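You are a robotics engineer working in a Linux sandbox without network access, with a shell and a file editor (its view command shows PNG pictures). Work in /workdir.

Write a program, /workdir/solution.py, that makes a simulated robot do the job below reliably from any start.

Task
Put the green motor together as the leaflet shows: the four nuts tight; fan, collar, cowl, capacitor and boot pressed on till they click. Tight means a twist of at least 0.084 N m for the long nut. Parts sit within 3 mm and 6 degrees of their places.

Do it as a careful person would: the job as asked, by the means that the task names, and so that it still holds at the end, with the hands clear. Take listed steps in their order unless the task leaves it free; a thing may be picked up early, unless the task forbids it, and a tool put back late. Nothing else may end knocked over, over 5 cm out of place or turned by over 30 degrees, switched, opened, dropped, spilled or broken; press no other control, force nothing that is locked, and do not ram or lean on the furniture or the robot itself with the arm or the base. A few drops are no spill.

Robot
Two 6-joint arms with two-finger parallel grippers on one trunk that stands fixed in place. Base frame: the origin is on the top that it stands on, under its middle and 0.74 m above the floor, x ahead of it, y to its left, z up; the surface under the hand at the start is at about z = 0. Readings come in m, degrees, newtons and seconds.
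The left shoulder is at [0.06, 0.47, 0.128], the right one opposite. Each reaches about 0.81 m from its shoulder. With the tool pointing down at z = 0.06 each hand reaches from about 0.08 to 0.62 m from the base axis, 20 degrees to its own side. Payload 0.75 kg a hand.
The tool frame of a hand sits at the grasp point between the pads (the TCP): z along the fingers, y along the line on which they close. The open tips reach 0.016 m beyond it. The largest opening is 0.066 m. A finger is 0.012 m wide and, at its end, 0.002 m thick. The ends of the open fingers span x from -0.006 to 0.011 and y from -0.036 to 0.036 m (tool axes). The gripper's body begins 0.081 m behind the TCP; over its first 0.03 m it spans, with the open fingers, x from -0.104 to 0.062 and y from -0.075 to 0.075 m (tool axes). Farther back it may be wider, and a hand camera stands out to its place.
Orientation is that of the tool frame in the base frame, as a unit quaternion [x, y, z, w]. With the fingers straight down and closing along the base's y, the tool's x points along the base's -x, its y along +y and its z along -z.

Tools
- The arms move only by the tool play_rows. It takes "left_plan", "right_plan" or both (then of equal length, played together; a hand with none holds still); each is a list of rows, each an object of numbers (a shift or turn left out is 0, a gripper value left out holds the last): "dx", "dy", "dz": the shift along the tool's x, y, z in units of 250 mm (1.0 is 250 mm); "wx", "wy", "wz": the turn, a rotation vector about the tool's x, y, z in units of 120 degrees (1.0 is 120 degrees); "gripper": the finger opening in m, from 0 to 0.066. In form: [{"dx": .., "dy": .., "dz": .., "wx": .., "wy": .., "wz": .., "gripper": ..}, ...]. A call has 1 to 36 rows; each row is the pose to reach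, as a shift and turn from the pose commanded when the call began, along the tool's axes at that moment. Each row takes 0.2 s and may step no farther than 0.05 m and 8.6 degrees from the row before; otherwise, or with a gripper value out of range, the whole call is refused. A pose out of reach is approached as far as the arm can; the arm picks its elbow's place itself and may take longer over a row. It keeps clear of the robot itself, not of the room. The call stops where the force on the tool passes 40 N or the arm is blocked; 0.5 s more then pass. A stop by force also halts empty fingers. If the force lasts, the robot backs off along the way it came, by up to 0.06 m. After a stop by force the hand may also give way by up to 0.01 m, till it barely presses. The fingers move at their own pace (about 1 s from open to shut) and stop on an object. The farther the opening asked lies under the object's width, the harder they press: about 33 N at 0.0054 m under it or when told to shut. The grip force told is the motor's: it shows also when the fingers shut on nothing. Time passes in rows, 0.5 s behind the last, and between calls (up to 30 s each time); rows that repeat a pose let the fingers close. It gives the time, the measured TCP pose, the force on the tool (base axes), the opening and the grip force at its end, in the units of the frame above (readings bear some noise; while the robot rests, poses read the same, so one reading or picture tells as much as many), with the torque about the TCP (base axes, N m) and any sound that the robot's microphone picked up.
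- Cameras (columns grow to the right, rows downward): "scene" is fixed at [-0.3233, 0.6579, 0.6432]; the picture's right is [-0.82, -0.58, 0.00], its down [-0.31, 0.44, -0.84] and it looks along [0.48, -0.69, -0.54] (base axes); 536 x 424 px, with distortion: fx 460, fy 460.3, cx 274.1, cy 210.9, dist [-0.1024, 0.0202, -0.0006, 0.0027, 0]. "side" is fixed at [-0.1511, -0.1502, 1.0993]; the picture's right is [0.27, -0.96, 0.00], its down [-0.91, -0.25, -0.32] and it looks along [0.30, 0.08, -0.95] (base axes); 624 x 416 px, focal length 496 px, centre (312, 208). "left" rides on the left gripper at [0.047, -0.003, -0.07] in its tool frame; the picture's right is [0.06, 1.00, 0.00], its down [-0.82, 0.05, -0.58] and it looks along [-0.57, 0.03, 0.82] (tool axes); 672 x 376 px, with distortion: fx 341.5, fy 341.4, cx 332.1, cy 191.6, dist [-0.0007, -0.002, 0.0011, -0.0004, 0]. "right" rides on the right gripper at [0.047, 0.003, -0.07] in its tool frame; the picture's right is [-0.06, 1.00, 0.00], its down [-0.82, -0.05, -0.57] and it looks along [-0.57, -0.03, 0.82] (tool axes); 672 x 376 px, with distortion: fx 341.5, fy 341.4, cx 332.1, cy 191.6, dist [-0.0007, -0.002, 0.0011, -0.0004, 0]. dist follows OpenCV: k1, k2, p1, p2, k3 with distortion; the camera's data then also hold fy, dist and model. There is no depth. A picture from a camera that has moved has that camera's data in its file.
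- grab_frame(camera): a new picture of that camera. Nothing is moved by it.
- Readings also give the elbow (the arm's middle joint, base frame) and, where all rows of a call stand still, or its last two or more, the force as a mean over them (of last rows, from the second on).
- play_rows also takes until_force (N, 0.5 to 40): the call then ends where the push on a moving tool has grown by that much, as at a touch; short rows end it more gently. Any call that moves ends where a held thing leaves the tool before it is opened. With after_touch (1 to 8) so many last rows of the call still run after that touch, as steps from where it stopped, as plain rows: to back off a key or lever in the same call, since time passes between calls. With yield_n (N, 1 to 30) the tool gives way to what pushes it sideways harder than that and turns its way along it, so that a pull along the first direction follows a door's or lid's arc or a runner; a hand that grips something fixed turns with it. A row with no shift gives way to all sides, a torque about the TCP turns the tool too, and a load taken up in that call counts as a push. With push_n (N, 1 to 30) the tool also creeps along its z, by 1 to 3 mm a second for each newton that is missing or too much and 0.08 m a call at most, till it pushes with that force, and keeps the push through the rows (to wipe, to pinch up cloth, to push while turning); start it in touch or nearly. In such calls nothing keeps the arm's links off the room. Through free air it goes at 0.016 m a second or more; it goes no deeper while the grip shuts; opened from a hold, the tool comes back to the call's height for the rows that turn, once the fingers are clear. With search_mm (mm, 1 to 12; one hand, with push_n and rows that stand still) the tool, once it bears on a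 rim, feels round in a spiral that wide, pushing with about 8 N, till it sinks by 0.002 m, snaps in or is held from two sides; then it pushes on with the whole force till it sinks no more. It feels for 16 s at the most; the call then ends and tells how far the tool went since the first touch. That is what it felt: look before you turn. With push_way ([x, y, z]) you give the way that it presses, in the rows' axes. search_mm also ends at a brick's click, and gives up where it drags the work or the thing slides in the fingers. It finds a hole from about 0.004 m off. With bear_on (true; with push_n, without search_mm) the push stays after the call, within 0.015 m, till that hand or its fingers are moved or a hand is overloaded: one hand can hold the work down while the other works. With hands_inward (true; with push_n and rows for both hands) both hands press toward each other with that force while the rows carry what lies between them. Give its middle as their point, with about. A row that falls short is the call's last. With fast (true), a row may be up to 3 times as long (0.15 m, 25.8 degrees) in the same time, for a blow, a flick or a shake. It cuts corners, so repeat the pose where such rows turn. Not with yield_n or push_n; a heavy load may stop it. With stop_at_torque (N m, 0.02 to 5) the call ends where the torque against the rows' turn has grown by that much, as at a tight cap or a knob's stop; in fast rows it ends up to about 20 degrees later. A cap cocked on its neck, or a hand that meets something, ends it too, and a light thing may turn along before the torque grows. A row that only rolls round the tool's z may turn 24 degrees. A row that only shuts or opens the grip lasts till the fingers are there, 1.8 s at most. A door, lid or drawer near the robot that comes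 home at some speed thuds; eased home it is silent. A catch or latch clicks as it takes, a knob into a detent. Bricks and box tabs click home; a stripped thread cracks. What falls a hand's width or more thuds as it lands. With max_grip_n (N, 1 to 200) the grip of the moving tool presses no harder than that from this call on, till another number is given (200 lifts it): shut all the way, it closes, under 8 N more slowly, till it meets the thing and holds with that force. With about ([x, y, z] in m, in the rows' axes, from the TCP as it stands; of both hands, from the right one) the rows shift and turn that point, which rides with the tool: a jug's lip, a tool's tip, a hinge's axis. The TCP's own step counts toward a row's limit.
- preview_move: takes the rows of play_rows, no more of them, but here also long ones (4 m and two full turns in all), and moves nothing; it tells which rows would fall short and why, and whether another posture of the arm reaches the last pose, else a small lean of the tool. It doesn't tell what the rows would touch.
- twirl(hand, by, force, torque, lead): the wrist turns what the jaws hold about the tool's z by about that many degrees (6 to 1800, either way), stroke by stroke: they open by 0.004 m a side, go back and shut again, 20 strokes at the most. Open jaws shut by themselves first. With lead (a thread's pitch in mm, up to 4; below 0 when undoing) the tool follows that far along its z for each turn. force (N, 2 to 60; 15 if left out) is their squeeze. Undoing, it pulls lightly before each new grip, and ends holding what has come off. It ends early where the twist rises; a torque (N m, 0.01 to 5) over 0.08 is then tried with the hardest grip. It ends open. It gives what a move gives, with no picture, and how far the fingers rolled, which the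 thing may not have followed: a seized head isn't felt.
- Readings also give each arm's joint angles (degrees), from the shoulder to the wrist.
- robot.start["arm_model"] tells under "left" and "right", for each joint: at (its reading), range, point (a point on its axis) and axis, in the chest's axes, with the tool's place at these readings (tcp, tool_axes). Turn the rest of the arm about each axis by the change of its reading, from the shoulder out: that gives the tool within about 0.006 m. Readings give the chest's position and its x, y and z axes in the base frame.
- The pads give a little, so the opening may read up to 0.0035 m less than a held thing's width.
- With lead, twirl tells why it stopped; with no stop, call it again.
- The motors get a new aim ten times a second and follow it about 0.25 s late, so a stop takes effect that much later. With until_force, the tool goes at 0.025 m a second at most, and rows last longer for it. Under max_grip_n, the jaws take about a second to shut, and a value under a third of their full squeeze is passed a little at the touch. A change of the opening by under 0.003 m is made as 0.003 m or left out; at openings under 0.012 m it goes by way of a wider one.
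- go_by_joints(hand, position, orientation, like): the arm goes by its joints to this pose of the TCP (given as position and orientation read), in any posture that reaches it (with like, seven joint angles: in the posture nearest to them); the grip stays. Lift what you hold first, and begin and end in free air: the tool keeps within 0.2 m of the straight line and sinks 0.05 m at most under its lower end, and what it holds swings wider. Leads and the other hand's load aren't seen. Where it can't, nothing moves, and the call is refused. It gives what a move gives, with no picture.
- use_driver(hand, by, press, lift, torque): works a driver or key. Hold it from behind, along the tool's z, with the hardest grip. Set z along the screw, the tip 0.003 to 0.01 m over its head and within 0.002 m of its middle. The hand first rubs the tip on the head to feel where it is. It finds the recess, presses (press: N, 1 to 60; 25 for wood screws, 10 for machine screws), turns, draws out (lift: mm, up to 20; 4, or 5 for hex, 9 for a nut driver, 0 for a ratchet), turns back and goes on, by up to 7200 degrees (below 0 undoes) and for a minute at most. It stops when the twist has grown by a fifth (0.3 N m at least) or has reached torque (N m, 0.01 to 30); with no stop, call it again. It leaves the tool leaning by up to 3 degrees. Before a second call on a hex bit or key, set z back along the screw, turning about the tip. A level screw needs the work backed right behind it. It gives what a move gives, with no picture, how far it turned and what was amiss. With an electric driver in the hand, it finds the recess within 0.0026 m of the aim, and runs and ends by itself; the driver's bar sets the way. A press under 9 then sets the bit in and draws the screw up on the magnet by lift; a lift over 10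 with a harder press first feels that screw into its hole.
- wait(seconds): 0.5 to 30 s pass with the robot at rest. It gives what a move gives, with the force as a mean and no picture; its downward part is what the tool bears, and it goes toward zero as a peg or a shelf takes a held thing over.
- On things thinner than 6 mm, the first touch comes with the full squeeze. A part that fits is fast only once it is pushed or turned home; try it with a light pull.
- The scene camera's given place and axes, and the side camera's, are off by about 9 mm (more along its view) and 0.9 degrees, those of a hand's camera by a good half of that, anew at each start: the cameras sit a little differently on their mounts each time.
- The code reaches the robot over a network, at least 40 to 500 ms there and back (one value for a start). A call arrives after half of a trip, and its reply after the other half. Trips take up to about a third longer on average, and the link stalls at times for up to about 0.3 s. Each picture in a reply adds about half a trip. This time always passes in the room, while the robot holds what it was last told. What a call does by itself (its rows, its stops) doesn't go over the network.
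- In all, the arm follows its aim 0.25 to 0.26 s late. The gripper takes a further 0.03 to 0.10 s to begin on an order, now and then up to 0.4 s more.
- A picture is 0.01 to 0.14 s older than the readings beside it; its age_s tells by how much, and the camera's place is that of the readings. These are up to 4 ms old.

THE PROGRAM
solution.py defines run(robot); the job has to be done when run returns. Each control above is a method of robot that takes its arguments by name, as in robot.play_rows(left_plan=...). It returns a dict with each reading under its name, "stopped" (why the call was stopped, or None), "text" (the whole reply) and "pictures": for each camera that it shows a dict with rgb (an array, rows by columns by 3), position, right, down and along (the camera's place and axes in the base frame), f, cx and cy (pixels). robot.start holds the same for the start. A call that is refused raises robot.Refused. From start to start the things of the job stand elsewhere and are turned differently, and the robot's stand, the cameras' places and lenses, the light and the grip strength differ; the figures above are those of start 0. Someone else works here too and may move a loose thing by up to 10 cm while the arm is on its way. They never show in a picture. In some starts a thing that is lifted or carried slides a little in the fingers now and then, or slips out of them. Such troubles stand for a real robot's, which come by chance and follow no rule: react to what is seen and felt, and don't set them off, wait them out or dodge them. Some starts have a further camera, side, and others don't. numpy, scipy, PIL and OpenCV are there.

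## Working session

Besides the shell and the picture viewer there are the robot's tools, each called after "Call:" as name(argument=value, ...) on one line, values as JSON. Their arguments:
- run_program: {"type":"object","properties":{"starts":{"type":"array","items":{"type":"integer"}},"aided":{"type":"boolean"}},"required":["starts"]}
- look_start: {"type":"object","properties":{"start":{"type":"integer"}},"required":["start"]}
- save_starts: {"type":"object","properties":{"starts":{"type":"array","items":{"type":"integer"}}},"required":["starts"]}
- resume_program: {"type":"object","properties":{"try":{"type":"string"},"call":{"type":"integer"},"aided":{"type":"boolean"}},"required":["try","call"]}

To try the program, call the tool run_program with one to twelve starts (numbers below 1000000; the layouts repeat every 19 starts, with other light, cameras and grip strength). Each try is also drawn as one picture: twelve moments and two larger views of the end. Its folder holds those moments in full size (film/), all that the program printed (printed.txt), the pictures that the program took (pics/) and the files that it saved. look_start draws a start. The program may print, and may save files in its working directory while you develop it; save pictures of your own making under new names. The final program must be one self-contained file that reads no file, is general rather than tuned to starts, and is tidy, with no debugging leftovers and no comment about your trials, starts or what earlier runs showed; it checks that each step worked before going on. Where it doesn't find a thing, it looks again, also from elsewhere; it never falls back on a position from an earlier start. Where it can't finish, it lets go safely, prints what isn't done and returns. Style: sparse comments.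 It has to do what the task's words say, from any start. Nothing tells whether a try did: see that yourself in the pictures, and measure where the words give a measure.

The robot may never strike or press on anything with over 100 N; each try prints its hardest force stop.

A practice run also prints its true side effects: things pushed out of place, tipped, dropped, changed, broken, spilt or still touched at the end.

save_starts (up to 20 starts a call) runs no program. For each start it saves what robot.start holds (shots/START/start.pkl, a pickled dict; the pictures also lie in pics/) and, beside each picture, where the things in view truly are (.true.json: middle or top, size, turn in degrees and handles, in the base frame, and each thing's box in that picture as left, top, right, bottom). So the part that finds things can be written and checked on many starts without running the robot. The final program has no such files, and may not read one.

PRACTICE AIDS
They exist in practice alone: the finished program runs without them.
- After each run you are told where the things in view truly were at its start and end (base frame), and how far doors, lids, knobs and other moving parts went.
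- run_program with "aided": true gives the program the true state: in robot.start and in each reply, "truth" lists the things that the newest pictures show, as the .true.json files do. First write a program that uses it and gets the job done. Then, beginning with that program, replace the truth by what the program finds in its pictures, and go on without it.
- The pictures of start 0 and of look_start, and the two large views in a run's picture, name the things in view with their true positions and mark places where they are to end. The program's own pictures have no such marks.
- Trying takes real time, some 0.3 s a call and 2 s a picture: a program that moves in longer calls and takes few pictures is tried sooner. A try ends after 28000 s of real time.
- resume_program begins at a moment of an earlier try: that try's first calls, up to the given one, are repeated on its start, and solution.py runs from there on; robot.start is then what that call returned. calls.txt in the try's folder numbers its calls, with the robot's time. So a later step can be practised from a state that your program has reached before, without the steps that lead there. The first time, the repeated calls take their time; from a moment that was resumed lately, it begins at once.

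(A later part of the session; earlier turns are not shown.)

```bash
cd /workdir; cat src/e_world.py src/f_arm.py | head -c 29500
```

```text
# ---------------------------------------------------------------- what is where

def variances(*deviations):
    return np.diag(np.square(np.hstack(deviations).astype(float)))


class Filter:
    """A Kalman filter over the errors of both arms and of the things' poses."""

    def __init__(self):
        self.spread = np.zeros((0, 0))
        self.members = []

    def enter(self, member, spread):
        size = len(self.spread)
        member.span = slice(size, size + len(spread))
        self.spread = np.pad(self.spread, (0, len(spread)))
        self.members.append(member)
        self.reset(member, spread)

    def reset(self, member, spread, parent=None):
        """Starts a member anew, by itself or as riding on a parent."""
        self.spread[member.span] = self.spread[:, member.span] = 0
        if parent:
            link = transfer(inverse(member.pose) @ parent.pose)
            self.spread[member.span] = link @ self.spread[parent.span]
            self.spread[:, member.span] = self.spread[:, parent.span] @ link.T
        self.spread[member.span, member.span] += spread

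    def fade(self, span, keep, deviations):
        self.spread[span] *= keep
        self.spread[:, span] *= keep
        self.spread[span, span] += (1 - keep ** 2) * variances(deviations)

    def rows(self, *blocks):
        out = np.zeros((6, len(self.spread)))
        for member, block in blocks:
            out[:, member.span] = block
        return out

    def weigh(self, rows, expected, fit, blur):
        """The correction that a fit asks for, the doubt that it removes, and how surprising it is."""
        offset = step_between(expected, fit.place)
        soften = np.linalg.inv(np.eye(6) + fit.information @ blur)
        information = soften @ fit.information
        vector = soften @ (fit.information @ offset + fit.pull)
        across = self.spread @ rows.T
        inner = np.linalg.inv(np.eye(6) + information @ rows @ across)
        weights = inner @ vector
        return across @ weights, across @ inner @ information @ across.T, weights @ rows @ across @ weights

    def correct(self, correction, certainty):
        self.spread -= (certainty + certainty.T) / 2
        for member in self.members:
            member.correct(correction[member.span])


class Thing:
    def __init__(self, kind, place, state="loose"):
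        self.kind, self.pose, self.state = kind, place, state
        self.missed = False

    def correct(self, step):
        self.pose = nudged(self.pose, step)

    @property
    def middle(self):
        return carry(self.pose, self.kind.middle)


class Linkage:
    """An arm as it truly stands: its joints are offset, bend under weight and wander a little."""
    WANDER = (0.06, 0.08, 0.08, 0.1, 0.1, 0.1)

    def __init__(self, side, start, estimate):
        self.side, self.filter = side, estimate
        way = 1 if side == "left" else -1
        self.chain = Chain(1000 * np.array(start["chest position"]) + (60, 470 * way, 0), side == "left")
        self.load = 0.0
        self.errors = np.zeros(18)
        self.q = None
        self.read(start)
        self.mount = pose()
        estimate.enter(self, variances((1.5, 1.5, 1.5, 3, 3, 2), (0.01, 0.06, 0.06, 0.3, 0.3, 0.1), self.WANDER,
                                       (5, 5, 5, 0.4, 0.4, 0.4)))

    def read(self, reply):
        side = self.side
        q = np.delete(np.array(reply[side + "_joint angles"], float), 2)
        place = 1000 * np.array(reply[side + "_position"])
        slopes = self.chain.jacobian(q)[:3]
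        q += slopes.T @ np.linalg.solve(slopes @ slopes.T + 4 * np.eye(3), place - self.chain.tool(q)[:3, 3])
        self.stand(q)
        self.width = 1000 * reply[side + "_grip_width"]
        self.force = np.array(reply[side + "_contact_force"], float)

    def stand(self, q):
        if self.q is not None:
            keep = np.exp(-norm(q - self.q) / 40)
            self.errors[12:] *= keep
            self.filter.fade(slice(self.span.start + 12, self.span.start + 18), keep, self.WANDER)
        self.q = q

    def correct(self, step):
        self.errors += step[:18]
        self.mount = nudged(self.mount, step[18:])

    def deviation(self, q):
        return self.errors[:6] + self.errors[6:12] * self.chain.moments(q, self.load) + self.errors[12:]

    @property
    def joints(self):
        return self.q + self.deviation(self.q)

    @property
    def tool(self):
        return self.chain.tool(self.joints)

    @property
    def camera(self):
        return self.tool @ self.mount

    def slopes(self):
        """How the camera's pose, in its own axes, depends on the errors."""
        own = np.kron(np.eye(2), self.tool[:3, :3].T) @ self.chain.jacobian(self.joints)
        joints = transfer(inverse(self.mount)) @ own
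        return np.hstack([joints, joints * self.chain.moments(self.q, self.load), joints, np.eye(6)])


STANDING = variances(8, 8, 0.1, 0.1, 0.1, 15)


class World:
    """The things on the bench, kept up to date from pictures."""

    def __init__(self):
        self.filter = Filter()
        self.things = []

    def add(self, kind, place, state="loose", spread=STANDING):
        thing = Thing(kind, place, state)
        self.filter.enter(thing, spread)
        self.things.append(thing)
        return thing

    def of(self, kind, *states):
        return [t for t in self.things if t.kind.base is kind.base and (t.state in states or not states)]

    def present(self):
        return [t for t in self.things if t.state in ("loose", "placed", "fixed")]

    def shapes(self, view, things):
        back = inverse(view.camera)
        return [(t.kind.solids, back @ t.pose) for t in things] + [(MAST, back)]

    def in_front(self, view, kind, place, thing=None):
        """The shapes that may hide a part of a thing at this place in the camera's frame."""
        middle, near = carry(place, kind.middle), []
        for other in self.present():
            there = carry(inverse(view.camera), other.middle)
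            cone = np.arcsin(min(1, other.kind.size / norm(there))) + np.arcsin(min(1, kind.size / norm(middle)))
            if other is not thing and np.arccos(min(1, unit(there) @ unit(middle))) < cone:
                near.append(other)
        return view.screens + self.shapes(view, near)

    def expect(self, view, thing):
        place = inverse(view.camera) @ thing.pose
        rows = self.filter.rows((view.arm, -transfer(inverse(place)) @ view.arm.slopes()))
        if thing in self.things:
            rows[:, thing.span] = np.eye(6)
        return place, rows, rows @ self.filter.spread @ rows.T

    def accept(self, view, thing, fit, limit=30.0):
        place, rows, _ = self.expect(view, thing)
        sight = np.r_[inverse(place)[:3, 3] - thing.kind.middle, 0, 0, 0]
        blur = variances([0.12] * 3, [0.15] * 3) + np.outer(sight, sight) * (0.12 / thing.kind.radius + 0.002) ** 2
        correction, certainty, fit.surprise = self.filter.weigh(rows, place, fit, blur)
        if fit.surprise > limit:
            return False
        self.filter.correct(correction, certainty)
        view.camera = view.arm.camera
        return True

    def match(self, view, thing, extra=0.0):
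        """Fits a thing near where it is expected."""
        place, _, spread = self.expect(view, thing)
        spread = 2 * spread + variances([0.3] * 3, [0.3] * 3) + extra
        return locate(view, thing.kind, place, spread, self.in_front(view, thing.kind, place, thing))

    def calibrate_mount(self, view):
        """Finds the camera's place on the hand from the outlines of the empty fingers."""
        arm = view.arm
        solids, expected = finger_edges(arm.width), inverse(arm.mount)
        rows = self.filter.rows((arm, np.hstack([np.zeros((6, 18)), -transfer(arm.mount)])))
        spread = 2 * rows @ self.filter.spread @ rows.T + variances([0.3] * 3, [0.1] * 3)
        fit = Fit(view, solids, expected, spread, start=search(view, solids, expected, spread, count=1500)[1])
        if fit.score < 0.75:
            return False
        self.filter.correct(*self.filter.weigh(rows, expected, fit, variances([0.4] * 3, [0.2] * 3))[:2])
        return True

    def candidates(self, view, kind):
        """Places where the picture has this kind's colour and nothing known stands."""
        colour, inner, outer, level = kind.paint[0]
        pitch = float(np.clip(outer / 8, 1.0, 4.0))
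        xs, ys = np.arange(-140, 480, pitch), np.arange(-480, 480, pitch)
        points = np.dstack([*np.meshgrid(xs, ys), np.full((len(ys), len(xs)), level)])
        seen = carry(inverse(view.camera), points).astype(np.float32)
        pixels = np.where(seen[..., 2:] > 20, view.project(seen), -9).astype(np.float32)
        taken = [t for t in self.present() if not t.missed and (t.kind.height > 20 or t.kind.radius > kind.radius - 3)]
        free = ~view.cover(view.screens + self.shapes(view, taken), 1)
        suits, shown = (cv2.remap(np.float32(layer), pixels, None, cv2.INTER_LINEAR)
                        for layer in (view.colour(colour) * free, free))
        reach = kind.radius + 7
        radii = norm(np.dstack(np.mgrid[-reach:reach + pitch:pitch, -reach:reach + pitch:pitch]), axis=-1)
        band, beyond = (radii > inner - 0.5) & (radii < outer + 0.5), (radii > reach - 4) & (radii < reach)
        rest = (radii < inner - 2) | beyond if 2 < inner < 9 else beyond
        mean = lambda layer, kernel: cv2.filter2D(layer, -1, np.float32(kernel / kernel.sum()))
        response = (mean(suits, band) - mean(suits, rest)) / np.maximum(mean(shown, band), 0.6)
        peaks = (response > 0.3) & (response == cv2.dilate(response, np.ones((int(kind.radius / pitch) * 2 + 1,) * 2)))
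        return [points[peaks][i] * [1, 1, 0] for i in np.argsort(-response[peaks])[:6]]

    def examine(self, view, kind, spot):
        """The best fit of a thing of this kind that rests on the bench near a spot."""
        extra = variances([2 + min(kind.radius, 80) / 10] * 2, 0.1, 0.1, 0.1, 6)
        yaws = np.arange(0, kind.period or 1, 15)
        fits = [self.match(view, Thing(kind, pose(spot, rz(yaw))), extra) for yaw in yaws]
        return max(fits, key=lambda fit: fit.score)

    def discover(self, view, kind):
        """Fits of things of this kind that are not known to stand there."""
        found = []
        for spot in self.candidates(view, kind):
            fit = self.examine(view, kind, spot)
            if fit.score > 0.6 and fit.paint > 0.5 and fit.share > 0.55:
                found.append(fit)
        return found


def locate(view, kind, place, spread, others):
    """Fits a kind of thing near a pose in the camera's frame, searching first if that is doubtful."""
    middle = carry(place, kind.middle)
    across = np.eye(3) - np.outer(unit(middle), unit(middle))
    motion = across @ place[:3, :3] @ transfer(pose(-kind.middle))[:3]
    doubt = np.sqrt(np.trace(motion @ spread @ motion.T)) * view.focal[0] / norm(middle)

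    def paint(place):
        bands = [(colour, spots[~screened(others + [(kind.solids, place)], carry(place, spots + 0.5 * UP))
                                & view.inside(view.project(carry(place, spots)))]) for colour, spots in kind.spots]
        return [band for band in bands if len(band[1]) > 3]

    start = search(view, kind.solids, place, spread, others, paint(place))[1] if doubt > 2 else place
    fit = Fit(view, kind.solids, place, spread, 3.0, others, start)
    fit.paint = min((view.colour(colour)[tuple(np.rint(view.project(carry(fit.place, spots))).astype(int).T[::-1])].mean()
                     for colour, spots in paint(fit.place)), default=0.0)
    return fit


# ---------------------------------------------------------------- moving

PLAY = np.array([0.29, 0.18, 0.5, 0.2, 0.22, 0.27])
PLAY_UNDER_LOAD = np.array([0, 0.06, 0, 0, 0, 0])
SAG = np.array([0, 0.12, 0.12, 0.4, 0.4, 0])
GIVE = np.array([0.2, 0.2, 0.2, 0.4, 0.4, 0])
SCATTER = 0.1
OPEN = 66.0
LEAST_ELBOW = 27.0


class Arm(Linkage):
    """Drives an arm to true poses, allowing for the sag and the friction of its joints."""

    def __init__(self, robot, side, estimate):
        super().__init__(side, robot.start, estimate)
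        self.robot = robot
        self.command = None
        self.way = np.ones(6)
        self.bias = {-1: np.zeros(6), 1: np.zeros(6)}
        self.held = self.seen = None
        self.reply, self.clicks, self.slipped, self.failures = robot.start, 0, False, []

    @property
    def grip(self):
        """The pose of the held part in the tool's frame."""
        return self.mount @ self.seen

    @property
    def burden(self):
        return self.held and (self.held.kind, self.grip)

    def take(self, reply):
        self.reply = self.listen(reply)
        self.read(reply)
        return reply

    def listen(self, reply):
        sounds = str(reply.get("heard"))
        self.clicks += sounds.count("snap") + sounds.count("click") - sounds.count("pop")
        return reply

    def lag(self, q, way):
        moments = self.chain.moments(q, self.load)
        return (SAG * moments - way * (PLAY + PLAY_UNDER_LOAD * np.abs(moments))
                + (1 + way) / 2 * self.bias[1] + (1 - way) / 2 * self.bias[-1])

    def reach(self, tool):
        """The joints for a pose, or None if they would be out of range."""
        q = self.chain.joints(tool)
        return q if (np.abs(q - LIMITS.mean(1)) < np.ptp(LIMITS, axis=1) / 2 - 6).all() and q[2] > LEAST_ELBOW else None

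    def sync(self):
        """Gives the arm a known command near where it stands."""
        q = self.q - self.lag(self.q, np.zeros(6))
        q[2] = max(q[2], 16)
        tool = self.chain.tool(q)
        try:
            self.take(self.robot.go_by_joints(hand=self.side, position=(tool[:3, 3] / 1000).tolist(),
                                              orientation=Rotation.from_matrix(tool[:3, :3]).as_quat().tolist()))
            self.command = q
        except self.robot.Refused:
            self.command = self.q - self.lag(self.q, np.zeros(6))

    def rows(self, commands, grip=None):
        start, rows = self.chain.tool(self.command), []
        for q, width in zip(commands, np.broadcast_to(np.array(grip, object), len(commands))):
            step = step_between(start, self.chain.tool(q)) / np.repeat([250, 120], 3)
            rows.append(dict(zip(("dx", "dy", "dz", "wx", "wy", "wz"), map(float, step))))
            if width is not None:
                rows[-1]["gripper"] = float(np.clip(width, 0, OPEN)) / 1000
        return rows

    def send(self, commands, grip=None, **options):
        """Plays joint commands; tells whether the arm went through all of them."""
        for first in range(0, len(commands), 36):
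            batch = commands[first:first + 36]
            reply = self.take(self.robot.play_rows(**{self.side + "_plan": self.rows(batch, grip)}, **options))
            self.command = batch[-1].copy()
            stopped = reply["stopped"] or any("out of reach" in key for key in reply)
            if stopped:
                note("stopped", self.side, reply["stopped"], [reply[k] for k in reply if "out of reach" in k])  # dev
                self.command = self.q.copy()
            if self.held and (self.width < self.held.kind.width - 5 or self.held.kind.base is SEAL and "left the tool" in str(stopped)):
                self.slipped = True
                raise Trouble("the %s has slipped out of the fingers" % self.held.kind.name)
            if stopped:
                return False
        return True

    def follow(self, path, grip=None, free=True, relax=False):
        """Goes through true joint angles. In free air it relaxes idle joints and learns how far the others trail."""
        here, commands, moved = self.q.copy(), [], np.zeros(6, bool)
        command = here - self.lag(here, np.zeros(6)) if free or relax else self.command
        for joints in path:
            goal = joints - self.deviation(joints - self.errors[:6])
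            going = np.abs(goal - here) > 0.04
            self.way = np.where(going, np.sign(goal - here), self.way)
            command = np.where(going, goal - self.lag(goal, self.way), command)
            command[2] = max(command[2], 14)
            here, moved = np.where(going, goal, here), moved | going
            commands.append(command)
        if not self.send(commands, grip):
            self.sync()
            raise Trouble("the %s hand was stopped on its way" % self.side)
        if free:
            error = np.clip(self.q - here, -0.6, 0.6) * moved
            for way in (-1, 1):
                self.bias[way] += error * np.where(self.way == way, 0.35, 0.1)

    def line(self, goal, step=8.0, start=None):
        """Joints along a straight line to a pose."""
        start = self.tool if start is None else start
        move = step_between(start, goal)
        count = int(max(norm(move[:3]) / step, norm(move[3:]) / 5)) + 1
        return [self.chain.joints(nudged(start, move * k / count)) for k in range(1, count + 1)]

    def glide(self, goal, step=8.0, start=None, free=True):
        self.follow(self.line(goal, step, start), free=free)

    def point_slopes(self, point):
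        """Shift of a point that rides with the tool, and the tool's turn, for one degree of each joint."""
        slopes = self.chain.jacobian(self.joints)
        slopes[:3] += np.radians(np.cross(slopes[3:].T, self.tool[:3, :3] @ point)).T
        return slopes

    def settle(self, goal, point, within, gap=0.0, tries=8):
        """Corrects till a point that rides with the tool lies at its goal, or where a plunge of gap leads there.

        Each joint that moves stops a little at random, so as few are used as will do.
        within holds the tolerances across, upward, in lean and in turn.
        """
        for attempt in range(tries + 1):
            slopes, tool = self.point_slopes(point), self.tool
            miss = np.r_[carry(goal, point) - carry(tool, point), turn_of(goal[:3, :3] @ tool[:3, :3].T)]
            weigh = np.eye(6)
            if gap:
                weigh[[0, 1, 3, 4], 2] = -slopes[[0, 1, 3, 4], 1] / slopes[2, 1]
                miss += gap * slopes[:, 1] / slopes[2, 1]
            note("settle", attempt, weigh @ miss)  # dev
            weigh /= np.repeat(within, (2, 1, 2, 1))[:, None]
            slopes, miss = weigh @ slopes, weigh @ miss
            if attempt == tries or max(norm(miss[:2]), abs(miss[2]), norm(miss[3:5]), abs(miss[5])) < 1:
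                return
            options = []
            for use in map(np.array, list(itertools.product((0, 1), repeat=6))[1:]):
                change = np.linalg.solve((slopes * use).T @ (slopes * use) + 0.05 * np.eye(6), use * (slopes.T @ miss))
                options.append((((SCATTER * slopes * use) ** 2).sum() + ((slopes @ change - miss) ** 2).sum(), tuple(change)))
            self.follow([self.joints + min(options)[1]])

    def plunge(self, point, depth):
        """Lowers a point by the shoulder alone, which keeps its aim."""
        change = np.eye(6)[1] * depth / -self.point_slopes(point)[2, 1]
        shares = np.linspace(0, 1, int(abs(depth) / 2) + 2)
        self.follow([self.joints + change * share for share in shares], free=False, relax=True)

    def wiggle(self, radius):
        """Circles the hand by its wrist while the rest of the arm keeps pressing."""
        middle = self.command.copy()
        swing = [np.r_[0, 0, 0, around(radius, angle)[:2], 0] for angle in range(0, 420, 30)]
        self.send([middle + step for step in swing] + [middle])

    def push(self, point, force):
        """Presses straight down at a point, each joint wound up by its share of the force."""
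        twists = -force * np.degrees(self.point_slopes(point)[2]) / 1000
        command = self.q - self.lag(self.q, np.clip(twists, -1, 1)) + GIVE * twists
        return self.send(list(np.linspace(self.command, command, 5)[1:]) + [command] * 2)

    def rolls(self, angle, pace=23.9):
        """Commands that turn the hand clockwise by that angle."""
        goal = self.command + np.eye(6)[5] * self.chain.sign * angle
        return list(np.linspace(self.command, goal, int(abs(angle) / pace) + 2)[1:])

    def clears_body(self, tool):
        """Asks the robot whether a low pose near the arm's own base or the mast is allowed."""
        place, shoulder = tool[:3, 3] * [1, 1, 0], self.chain.shoulder * [1, 1, 0]
        by_mast = norm(place) < 170 or place[0] < 40 and place[1] * shoulder[1] < 0
        if tool[2, 3] > 120 or not by_mast and norm(place - shoulder) > 280:
            return True
        inward = unit(-place if by_mast else shoulder - place)
        path = [self.chain.joints(shifted(tool, by)) for by in (170 * UP, 7 * (inward - UP))]
        rows = self.rows([q - self.deviation(q) for q in path])
        return "fall short" not in self.robot.preview_move(**{self.side + "_plan": rows})["text"]

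    def open_to(self, width, squeeze=200):
        self.send([self.command], grip=width, max_grip_n=squeeze)

    def pinch(self, width):
        """Closes on a soft thing just so far that it is this wide."""
        aim = width - 0.4
        for _ in range(6):
            self.open_to(aim)
            note("pinch", aim, self.width, self.reply[self.side + "_finger_force"])  # dev
            if abs(self.width - width) < 0.25:
                break
            aim += 0.7 * (width - self.width)
            self.open_to(width + 5)

    def picture(self):
        view = View(self.listen(self.robot.grab_frame(camera=self.side))["pictures"][self.side])
        view.arm, view.q, view.fits = self, self.q, {}
        self.aim(view)
        return view

    def aim(self, view):
        view.camera = self.camera
        view.screens = [(fingers(round(self.width)), inverse(self.mount))]
        if self.held:
            view.screens.append((self.held.kind.solids, self.seen))

    def paced(self, path, speed=28.0):
        """Picks rows along a fine path so that the arm starts and stops gently."""
        tools = [self.chain.tool(q) for q in path]
        steps = [step_between(a, b) for a, b in zip(tools, tools[1:])]
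        gone = np.r_[0, np.cumsum([max(norm(s[:3]) / speed, norm(s[3:]) / 6.5, 1e-6) for s in steps])]
        count = int(gone[-1]) + 3
        rate = np.minimum(np.minimum(np.arange(1, count + 1), np.arange(count, 0, -1)) / 3, 1)
        marks = np.cumsum(rate) / rate.sum() * gone[-1]
        return list(np.array([np.interp(marks, gone, column) for column in np.array(path).T]).T)


class Room:
    """What the hands must keep clear of, as points with a margin each."""
    FIXED = np.vstack([cloud(MAST, 10)] + [cloud(PEDESTAL, 14) + (60, y, 0) for y in (-470, 470)])

    def __init__(self, world, skip=()):
        things = [t for t in world.present() if t not in skip]
        groups = [(self.FIXED, 4.0)] + [(carry(t.pose, t.kind.cloud), 15.0 if t.kind is LEAFLET else 0.0) for t in things]
        self.points = np.vstack([points for points, _ in groups]).astype(np.float32)
        self.margins = np.concatenate([np.full(len(points), margin) for points, margin in groups])

    def clearance(self, tool, width, load=None, most=30.0):
        """The least gap round the hand; load is the kind and the in-hand pose of what it carries."""
        local = (self.points - np.float32(tool[:3, 3])) @ np.float32(tool[:3, :3])
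        x, y, z = local.T
        near = (np.abs(x + 20) < 135) & (np.abs(y) < 125) & (np.abs(z + 50) < 220)
        local, margins, gap = local[near], self.margins[near], most
        x, y, z = local.T
        for block in fingers(round(width)) + BODY:
            low, high = block.corners.min(0) - gap - 15, block.corners.max(0) + gap + 15
            close = (x > low[0]) & (x < high[0]) & (y > low[1]) & (y < high[1]) & (z > low[2]) & (z < high[2])
            if close.any():
                gap = min(gap, (block.distance(local[close]) - margins[close]).min())
        gap = min(gap, 3 * carry(tool, np.vstack([block.corners for block in BODY]))[:, 2].min())
        if load and len(local):
            kind, grip = load
            own = carry(inverse(grip), local)
            outside = np.maximum(norm(own[:, :2], axis=1) - kind.radius, np.abs(own[:, 2] - kind.height / 2) - kind.height / 2)
            gap = min(gap, (outside - margins).min())
        return gap

    def route(self, arm, goal, width):
        """Stretches of joint angles that lead to a pose without touching anything, or None."""
        load, ends = arm.burden, [arm.tool, goal]
        slack = [self.clearance(tool, width, load) for tool in ends]

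        def bottom(tool):
            return carry(tool, carry(arm.grip, arm.held.kind.cloud) if load else [(0, 0, TIP)])[:, 2].min()

        floor = min(20.0, *(bottom(end) - 4 for end in ends))

        def safe(path, margin):
            for i in np.argsort(np.arange(len(path)) * 0.618 % 1):
                tool = arm.chain.tool(path[i])
                need = min(margin, *(gap - 1.5 + margin / 120 * norm((tool - end)[:3, 3]) for gap, end in zip(slack, ends)))
                if path[i][2] < 13 or path[i][4] > LIMITS[4, 1] - 4:
                    return False
                if bottom(tool) < floor or self.clearance(tool, width, load, margin + 1) < need:
                    return False
            return True

        @lru_cache(None)
        def leg(end, level, inward, margin):
            """The way between an end and a raised pose nearer to the shoulder, if it is free."""
            way = unit((arm.chain.shoulder - ends[end][:3, 3]) * [1, 1, 0])
            if norm((arm.chain.shoulder - ends[end][:3, 3])[:2]) - inward < 120 * bool(inward):
                return None
            top = shifted(ends[end], max(level - ends[end][2, 3], 0) * UP + inward * way)
            while arm.chain.joints(top)[2] < LEAST_ELBOW - 2:
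                top = shifted(top, 5 * way)
            path = [arm.chain.joints(ends[end])] + arm.line(top, 10, ends[end])
            return path if safe(path, margin) else None

        levels = min(end[2, 3] for end in ends) + np.array([0, 30, 60, 90, 120, 150, 190, 230, 270])
        options = itertools.product(levels[levels < 380], *[(0, 70, 140, 210)] * 2, (18, 10, 5))
        for level, a, b, margin in sorted(options, key=lambda o: o[0] + 0.6 * (o[1] + o[2]) - 40 * o[3]):
            out, back = leg(0, level, a, margin), leg(1, level, b, margin)
            if out and back:
                across = list(np.linspace(out[-1], back[-1], int(np.abs(back[-1] - out[-1]).max() / 1.5) + 2))
                if safe(across, margin):
                    note("route", level, a, b, margin, slack)  # dev
                    return [path for path in (out, across, back[::-1]) if np.abs(path[-1] - path[0]).max() > 0.3]
        return None
```

```bash
cd /workdir; cat src/e_world.py src/f_arm.py | tail -c +29501; cat src/g_scene.py
```

```text
# ---------------------------------------------------------------- looking about

PARTS = {SHIELD: 1, COWL: 1, FAN: 1, BOOT: 1, CAPACITOR: 1, BEARING: 1, SLINGER: 1, SEAL: 1, COLLAR: 1, SPACER: 1, NUT: 4}


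def pointing(yaw, tilt):
    """Tool axes with the camera's view along yaw and the fingers tilted that way."""
    return rz(yaw) @ ry(-tilt) @ DOWN


class Bench:
    """Both arms and what they know of the bench."""

    def __init__(self, robot):
        self.robot = robot
        self.world = World()
        self.arms = [Arm(robot, side, self.world.filter) for side in SIDES]
        self.left, self.right = self.arms
        self.housing = self.cup = None
        self.lens = {}

    def outward(self, arm, point):
        return heading(point[:2] - arm.chain.shoulder[:2])

    def station(self, arm, bearing, radius, level, tilt=0.0, roll=0.0):
        """A pose by its bearing from the shoulder, counted from straight ahead toward the other arm."""
        yaw = bearing * arm.chain.sign
        return pose(arm.chain.shoulder * [1, 1, 0] + around(radius, yaw, level), pointing(yaw + roll, tilt))

    def park(self, arm):
        home = self.station(arm, 35, 230, 280)
        if norm((arm.tool - home)[:3, 3]) > 30:
            self.travel(arm, home)

    def travel(self, arm, goal, grip=None, skip=()):
        """Takes a hand to a pose round whatever is in the way."""
        other = self.arms[arm is self.left]
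        if norm((other.tool - goal)[:3, 3]) < 380 and not other.held:
            self.park(other)
        stretches = Room(self.world, skip).route(arm, goal, max(arm.width, grip or 0))
        if stretches is None:
            raise Trouble("no free way for the %s hand" % arm.side)
        rows = [row for stretch in stretches for row in arm.paced(stretch, 20 if arm.load > 0.3 else 28)]
        arm.follow(rows or [arm.chain.joints(goal)], grip)

    def look(self, arm, discover=True):
        view = arm.picture()
        view.gripped = arm.held and self.feel(view)
        self.study(view, discover)
        return view

    def feel(self, view):
        """Fits the held part in a picture, also where it has slid or swung; tells whether it was found."""
        arm, best = view.arm, None
        kind, view.screens = arm.held.kind, view.screens[:1]
        others = self.world.in_front(view, kind, arm.seen)
        tips = transfer(inverse(arm.grip) @ pose((kind.pad, 0, TIP - 4)))
        for k, (slip, slide, swing) in enumerate(((0.5, 0.4, 1), (1.2, 3, 4), (3.5, 4, 14), (2, 3, 8), (1, 1.5, 3))):
            spread = tips @ variances(slip, 0.4, slip, 0.5, swing, min(swing, 5)) @ tips.T + variances(0, 0, slide, 0, 0, 0)
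            fit = locate(view, kind, best.place if k > 2 else arm.seen, spread, others)
            note("feel", kind.name, slip, fit.score, fit.paint, step_between(arm.grip, arm.mount @ fit.place))  # dev
            if best is None or fit.score > best.score + (0.08 if k < 3 else 0.04):
                best = fit
            if best.score > 0.72:
                break
        note_fit(view, arm.held, best)  # dev
        if best.score > 0.42:
            arm.seen = best.place
        arm.aim(view)
        return best.score > 0.42

    def study(self, view, discover=True):
        """Brings everything that a picture shows up to date."""
        world = self.world
        view.clutter = world.shapes(view, world.present())
        distance = lambda thing: norm(thing.middle - view.camera[:3, 3])
        for thing in sorted(world.present(), key=lambda t: distance(t) / t.kind.size):
            kind, middle = thing.kind, carry(inverse(view.camera), thing.middle)
            size = kind.size * view.focal[0] / distance(thing)
            if kind is LEAFLET or thing in view.fits or middle[2] < 20 or size < 9 or not view.inside(view.project(middle), -size):
                continue
            fit = world.match(view, thing)
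            good = fit.count > 20 and (fit.share > 0.25 or fit.count > 50) and fit.score > 0.55
            if good and (thing.state != "loose" or fit.paint > 0.25 or fit.score > 0.85) and world.accept(view, thing, fit):
                view.fits[thing], thing.missed = fit, False
            elif thing.state == "loose" and fit.share > 0.8 and size > 13:
                thing.missed = True
            note_fit(view, thing, fit)  # dev
        if discover:
            self.find_more(view)
        note_view(self, view)  # dev

    @contextmanager
    def recall(self, view):
        """Puts an earlier picture where the arm is now known to have stood."""
        arm, now = view.arm, view.arm.q
        arm.stand(view.q)
        arm.aim(view)
        yield view
        arm.stand(now)

    def find_more(self, view):
        world = self.world
        if not world.of(BLOCK):
            for fit in world.discover(view, BLOCK)[:1]:
                block = world.add(BLOCK, upright(view.camera @ fit.place), "fixed")
                world.accept(view, block, fit)
                world.add(ROTOR, shifted(block.pose, 8 * UP), spread=variances(2, 2, 0.3, 1, 1, 0.1))
        for kind in [kind for kind in (ROTOR, *PARTS) if self.lacking(kind)]:
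            stances = [kind] * (kind is not ROTOR) + [kind.lying] * bool(kind.lying and any(t.missed for t in world.of(kind)))
            found = [(fit, stance) for stance in stances for fit in world.discover(view, stance)]
            for fit, stance in sorted(found, key=lambda pair: -pair[0].score):
                self.enter(view, stance, fit)

    def enter(self, view, kind, fit):
        """Books a fit as a part that was missed or not yet known."""
        world, place = self.world, upright(view.camera @ fit.place)
        taken = Room(world, [t for t in world.things if t.missed]).points
        if abs(place[1, 3]) > 440 or norm(taken[taken[:, 2] < 20, :2] - place[:2, 3], axis=1).min() < 0.3 * kind.width + 2:
            return
        gap = lambda thing: norm((thing.pose - place)[:2, 3])
        thing = min((t for t in world.of(kind) if t.missed), key=gap, default=None)
        if not (thing and gap(thing) < 20) and len(world.of(kind)) < PARTS.get(kind.base, 1):
            thing = world.add(kind, place)
        elif thing:
            thing.kind, thing.pose, thing.state, thing.missed = kind, place, "loose", False
            world.filter.reset(thing, STANDING)
        else:
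            return
        note("found", kind.name, "lying" * (kind is not kind.base), place[:2, 3], round(fit.score, 2), round(fit.paint, 2))  # dev
        if world.accept(view, thing, fit):
            view.fits[thing] = fit

    def calibrate(self, arm):
        """Learns the errors of an arm from its fingers and from views of the housing."""
        world, views, mounted = self.world, [], 0
        for bearing, radius, level in ((77, 300, 270), (60, 300, 290), (92, 300, 290), (75, 220, 330), (75, 370, 290)):
            self.travel(arm, self.station(arm, bearing, radius, level, 5), OPEN)
            view = self.lens[arm.side] = arm.picture()
            if not mounted:
                arm.mount = inverse(arm.chain.tool(arm.q)) @ view.told
                mounted += world.calibrate_mount(view)
                arm.aim(view)
            fit = next((f for f in world.discover(view, HOUSING) if f.score > 0.66), None) if not self.housing else None
            if fit:
                self.housing = world.add(HOUSING, upright(view.camera @ fit.place), "fixed",
                                         variances(30, 30, 0.1, 0.05, 0.05, 10))
            elif self.housing:
                fit = max((world.match(view, self.housing, variances([spread] * 3, [spread / 10] * 3))
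                           for spread in (0, 3, 8)), key=lambda f: f.score)
            note("first look", arm.side, mounted, fit and fit.score)  # dev
            if mounted and fit and fit.score > 0.66 and world.accept(view, self.housing, fit):
                break
        else:
            raise Trouble("the housing was not found")
        centre = self.housing.pose[:3, 3]
        yaw = self.outward(arm, centre)
        for back, level, roll, tilt in ((75, 225, 0, 0), (45, 215, 45, 10), (45, 215, -45, 10), (125, 220, 0, 20)):
            self.travel(arm, pose(centre - around(back, yaw + roll) + level * UP, pointing(yaw + roll, tilt)))
            views.append(self.look(arm, discover=False))
        return views

    def find_cup(self, views):
        spots = [self.housing.pose @ pose(around(CUP_RADIUS, angle)) for angle in range(0, 360, 90)]
        merits = np.zeros(4)
        for view in views:
            for i, spot in enumerate(spots):
                place = inverse(view.camera) @ spot
                fit = locate(view, CUP, place, variances(0.7, 0.7, 0.7, 0.3, 0.3, 0.3), self.world.in_front(view, CUP, place))
                merits[i] += fit.count * (fit.score - 0.5)
        note("cup", merits)  # dev
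        if merits.max() < 10:
            raise Trouble("the capacitor's cup was not found")
        self.cup = self.world.add(CUP, spots[merits.argmax()], "fixed")
        self.world.filter.reset(self.cup, variances(0.4, 0.4, 0.3, 0.05, 0.05, 0.05), self.housing)

    def find_leaflet(self, views):
        """Places the leaflet where its border has paper inside and something darker outside."""
        share = np.linspace(-1, 1, 9)
        border = np.array([(210 * s, 0) for s in share[1:-1]] * 2 + [(210 * w, 130 + 110 * s) for w in (-1, 1) for s in share])
        inward = np.array([(0, 1)] * 14 + [(1, 0)] * 9 + [(-1, 0)] * 9)
        board = np.array([UP * 0 + (0, 1, 0), unit((135, 0, 265))])

        def merit(poses, depth):
            total = np.zeros(len(poses))
            for view in views:
                light, free = view.tones[2] * (view.tones[1] < 0.3), np.float32(~view.cover(view.screens, 4))
                values = []
                for way in (1, -1):
                    own = (border + way * depth * inward) @ board
                    flat = (own[:, 0] + 1j * own[:, 1]) * np.exp(1j * np.radians(poses[:, 2:])) + poses[:, :1] + 1j * poses[:, 1:2]
                    seen = carry(inverse(view.camera), np.dstack([flat.real, flat.imag, own[:, 2] + 0 * flat.real]))
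                    pixels = np.where(seen[..., 2:] > 30, view.project(seen), -9).astype(np.float32)
                    values.append([cv2.remap(np.float32(layer), pixels, None, cv2.INTER_NEAREST)
                                   for layer in (ramp(light, 1.1, 1.3), free)])
                (inner, a), (outer, b) = values
                total += ((inner - outer) * a * b).sum(1)
            return total

        poses = np.mgrid[220:520:10.0, -220:221:12.0, -24:25:4.0].reshape(3, -1).T
        best = poses[merit(poses, 11).argmax()]
        poses = best + np.mgrid[-16:17:2.0, -18:19:3.0, -5:5.1:1.0].reshape(3, -1).T
        merits = merit(poses, 4)
        x, y, yaw = poses[merits.argmax()]
        note("leaflet", x, y, yaw, merits.max())  # dev
        if merits.max() > 10:
            self.world.add(LEAFLET, pose((x, y, 0), rz(yaw)), "fixed")

    def survey(self):
        for arm in self.arms:
            arm.sync()
        for arm in self.arms:
            home = arm.chain.joints(self.station(arm, 35, 230, 280))
            arm.follow(arm.paced(np.linspace(arm.joints, home, 30)), OPEN)
        views = []
        for arm in (self.right, self.left):
            views += self.calibrate(arm)
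            self.park(arm)
        for view in views:
            view.camera = view.arm.chain.tool(view.q + view.arm.deviation(view.q)) @ view.arm.mount
        self.find_cup(views)
        self.find_leaflet(views)
        for view in views:
            with self.recall(view):
                self.study(view)
        self.seek([ROTOR, *PARTS], views)

    def watch(self, point, count=3):
        """Gives pictures of a point, each from another side."""
        used = []
        for _ in range(count):
            room, options = Room(self.world), []
            for arm, yaw, back in itertools.product(self.arms, range(0, 360, 20), (60, 110)):
                axes = pointing(yaw, 5)
                tool = pose(point - axes @ (-back / 1.6, 0, back), axes)
                if not arm.held and arm.reach(tool) is not None and room.clearance(tool, OPEN) > 12:
                    camera = tool @ arm.mount
                    hidden_share = screened([(t.kind.solids, inverse(camera) @ t.pose) for t in self.world.present()],
                                            carry(inverse(camera), point + around(14, range(0, 360, 45), 3))).mean()
                    novelty = min([abs(wrap(yaw - other)) for other in used] + [70])
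                    options.append((norm((tool - arm.tool)[:3, 3]) / 5 + back / 3 + 100 * hidden_share - 2 * novelty, yaw, arm, tool))
            if not options:
                return
            _, yaw, arm, tool = min(options, key=lambda option: option[0])
            used.append(yaw)
            self.travel(arm, tool, OPEN)
            yield self.look(arm)

    def lacking(self, kind):
        return sum(not t.missed for t in self.world.of(kind)) < PARTS.get(kind, 1)

    def coverage(self, view, spots):
        """How well a picture would show a small thing at each of these spots."""
        seen = carry(inverse(view.camera), spots)
        pixels = view.project(seen)
        shown = view.inside(pixels, 20) & (seen[:, 2] > 50)
        mask = view.cover(view.screens + self.world.shapes(view, [t for t in self.world.present() if t.kind.height > 20]), 12)
        shown[shown] = ~mask[tuple(pixels[shown].astype(int).T[::-1])]
        return shown * ramp(norm(seen, axis=1), 460, 300) * ramp((view.camera[2, 3]) / norm(seen, axis=1), 0.55, 0.8)

    def seek(self, kinds, views=(), most=16):
        """Looks at what has been seen least of the bench till all things of these kinds are found."""
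        spots = np.mgrid[-110:390:12.0, -420:421:12.0, 8:9].reshape(3, -1).T
        unseen = np.where(cKDTree(Room.FIXED).query(spots)[0] > 15, 1.0, 0.0)
        for view in views:
            unseen *= 1 - 0.85 * self.coverage(view, spots)
        for _ in range(most):
            wanted = [kind for kind in kinds if self.lacking(kind)]
            if not wanted:
                return True
            likely = np.ones(len(spots))
            for thing in self.world.things:
                if thing.kind.base in wanted and thing.missed:
                    likely += 20 * np.exp(-(norm(spots - thing.pose[:3, 3], axis=1) / 110) ** 4)
            options, room = [], Room(self.world)
            for arm in [arm for arm in self.arms if not arm.held]:
                view = copy.copy(self.lens[arm.side])
                view.screens = [(fingers(OPEN), inverse(arm.mount))]
                for bearing, radius, roll in itertools.product(range(25, 120, 15), range(140, 540, 65), (-60, 0, 60)):
                    tool = self.station(arm, bearing, radius, 215, -10, roll)
                    if arm.reach(tool) is not None and norm(tool - arm.tool) > 15 and room.clearance(tool, OPEN) > 22:
                        view.camera = tool @ arm.mount
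                        gain = (likely * unseen * self.coverage(view, spots)).sum()
                        options.append((gain / (1 + norm((tool - arm.tool)[:3, 3]) / 900), arm, tool))
            _, arm, tool = max(options, key=lambda option: option[0])
            note("seek", [k.name for k in wanted], arm.side, tool[:3, 3], _)  # dev
            self.travel(arm, tool, OPEN)
            unseen *= 1 - 0.85 * self.coverage(self.look(arm), spots)
        return False


def upright(place, level=0.0):
    return pose((*place[:2, 3], level), rz(heading(place[:, 0])))
```

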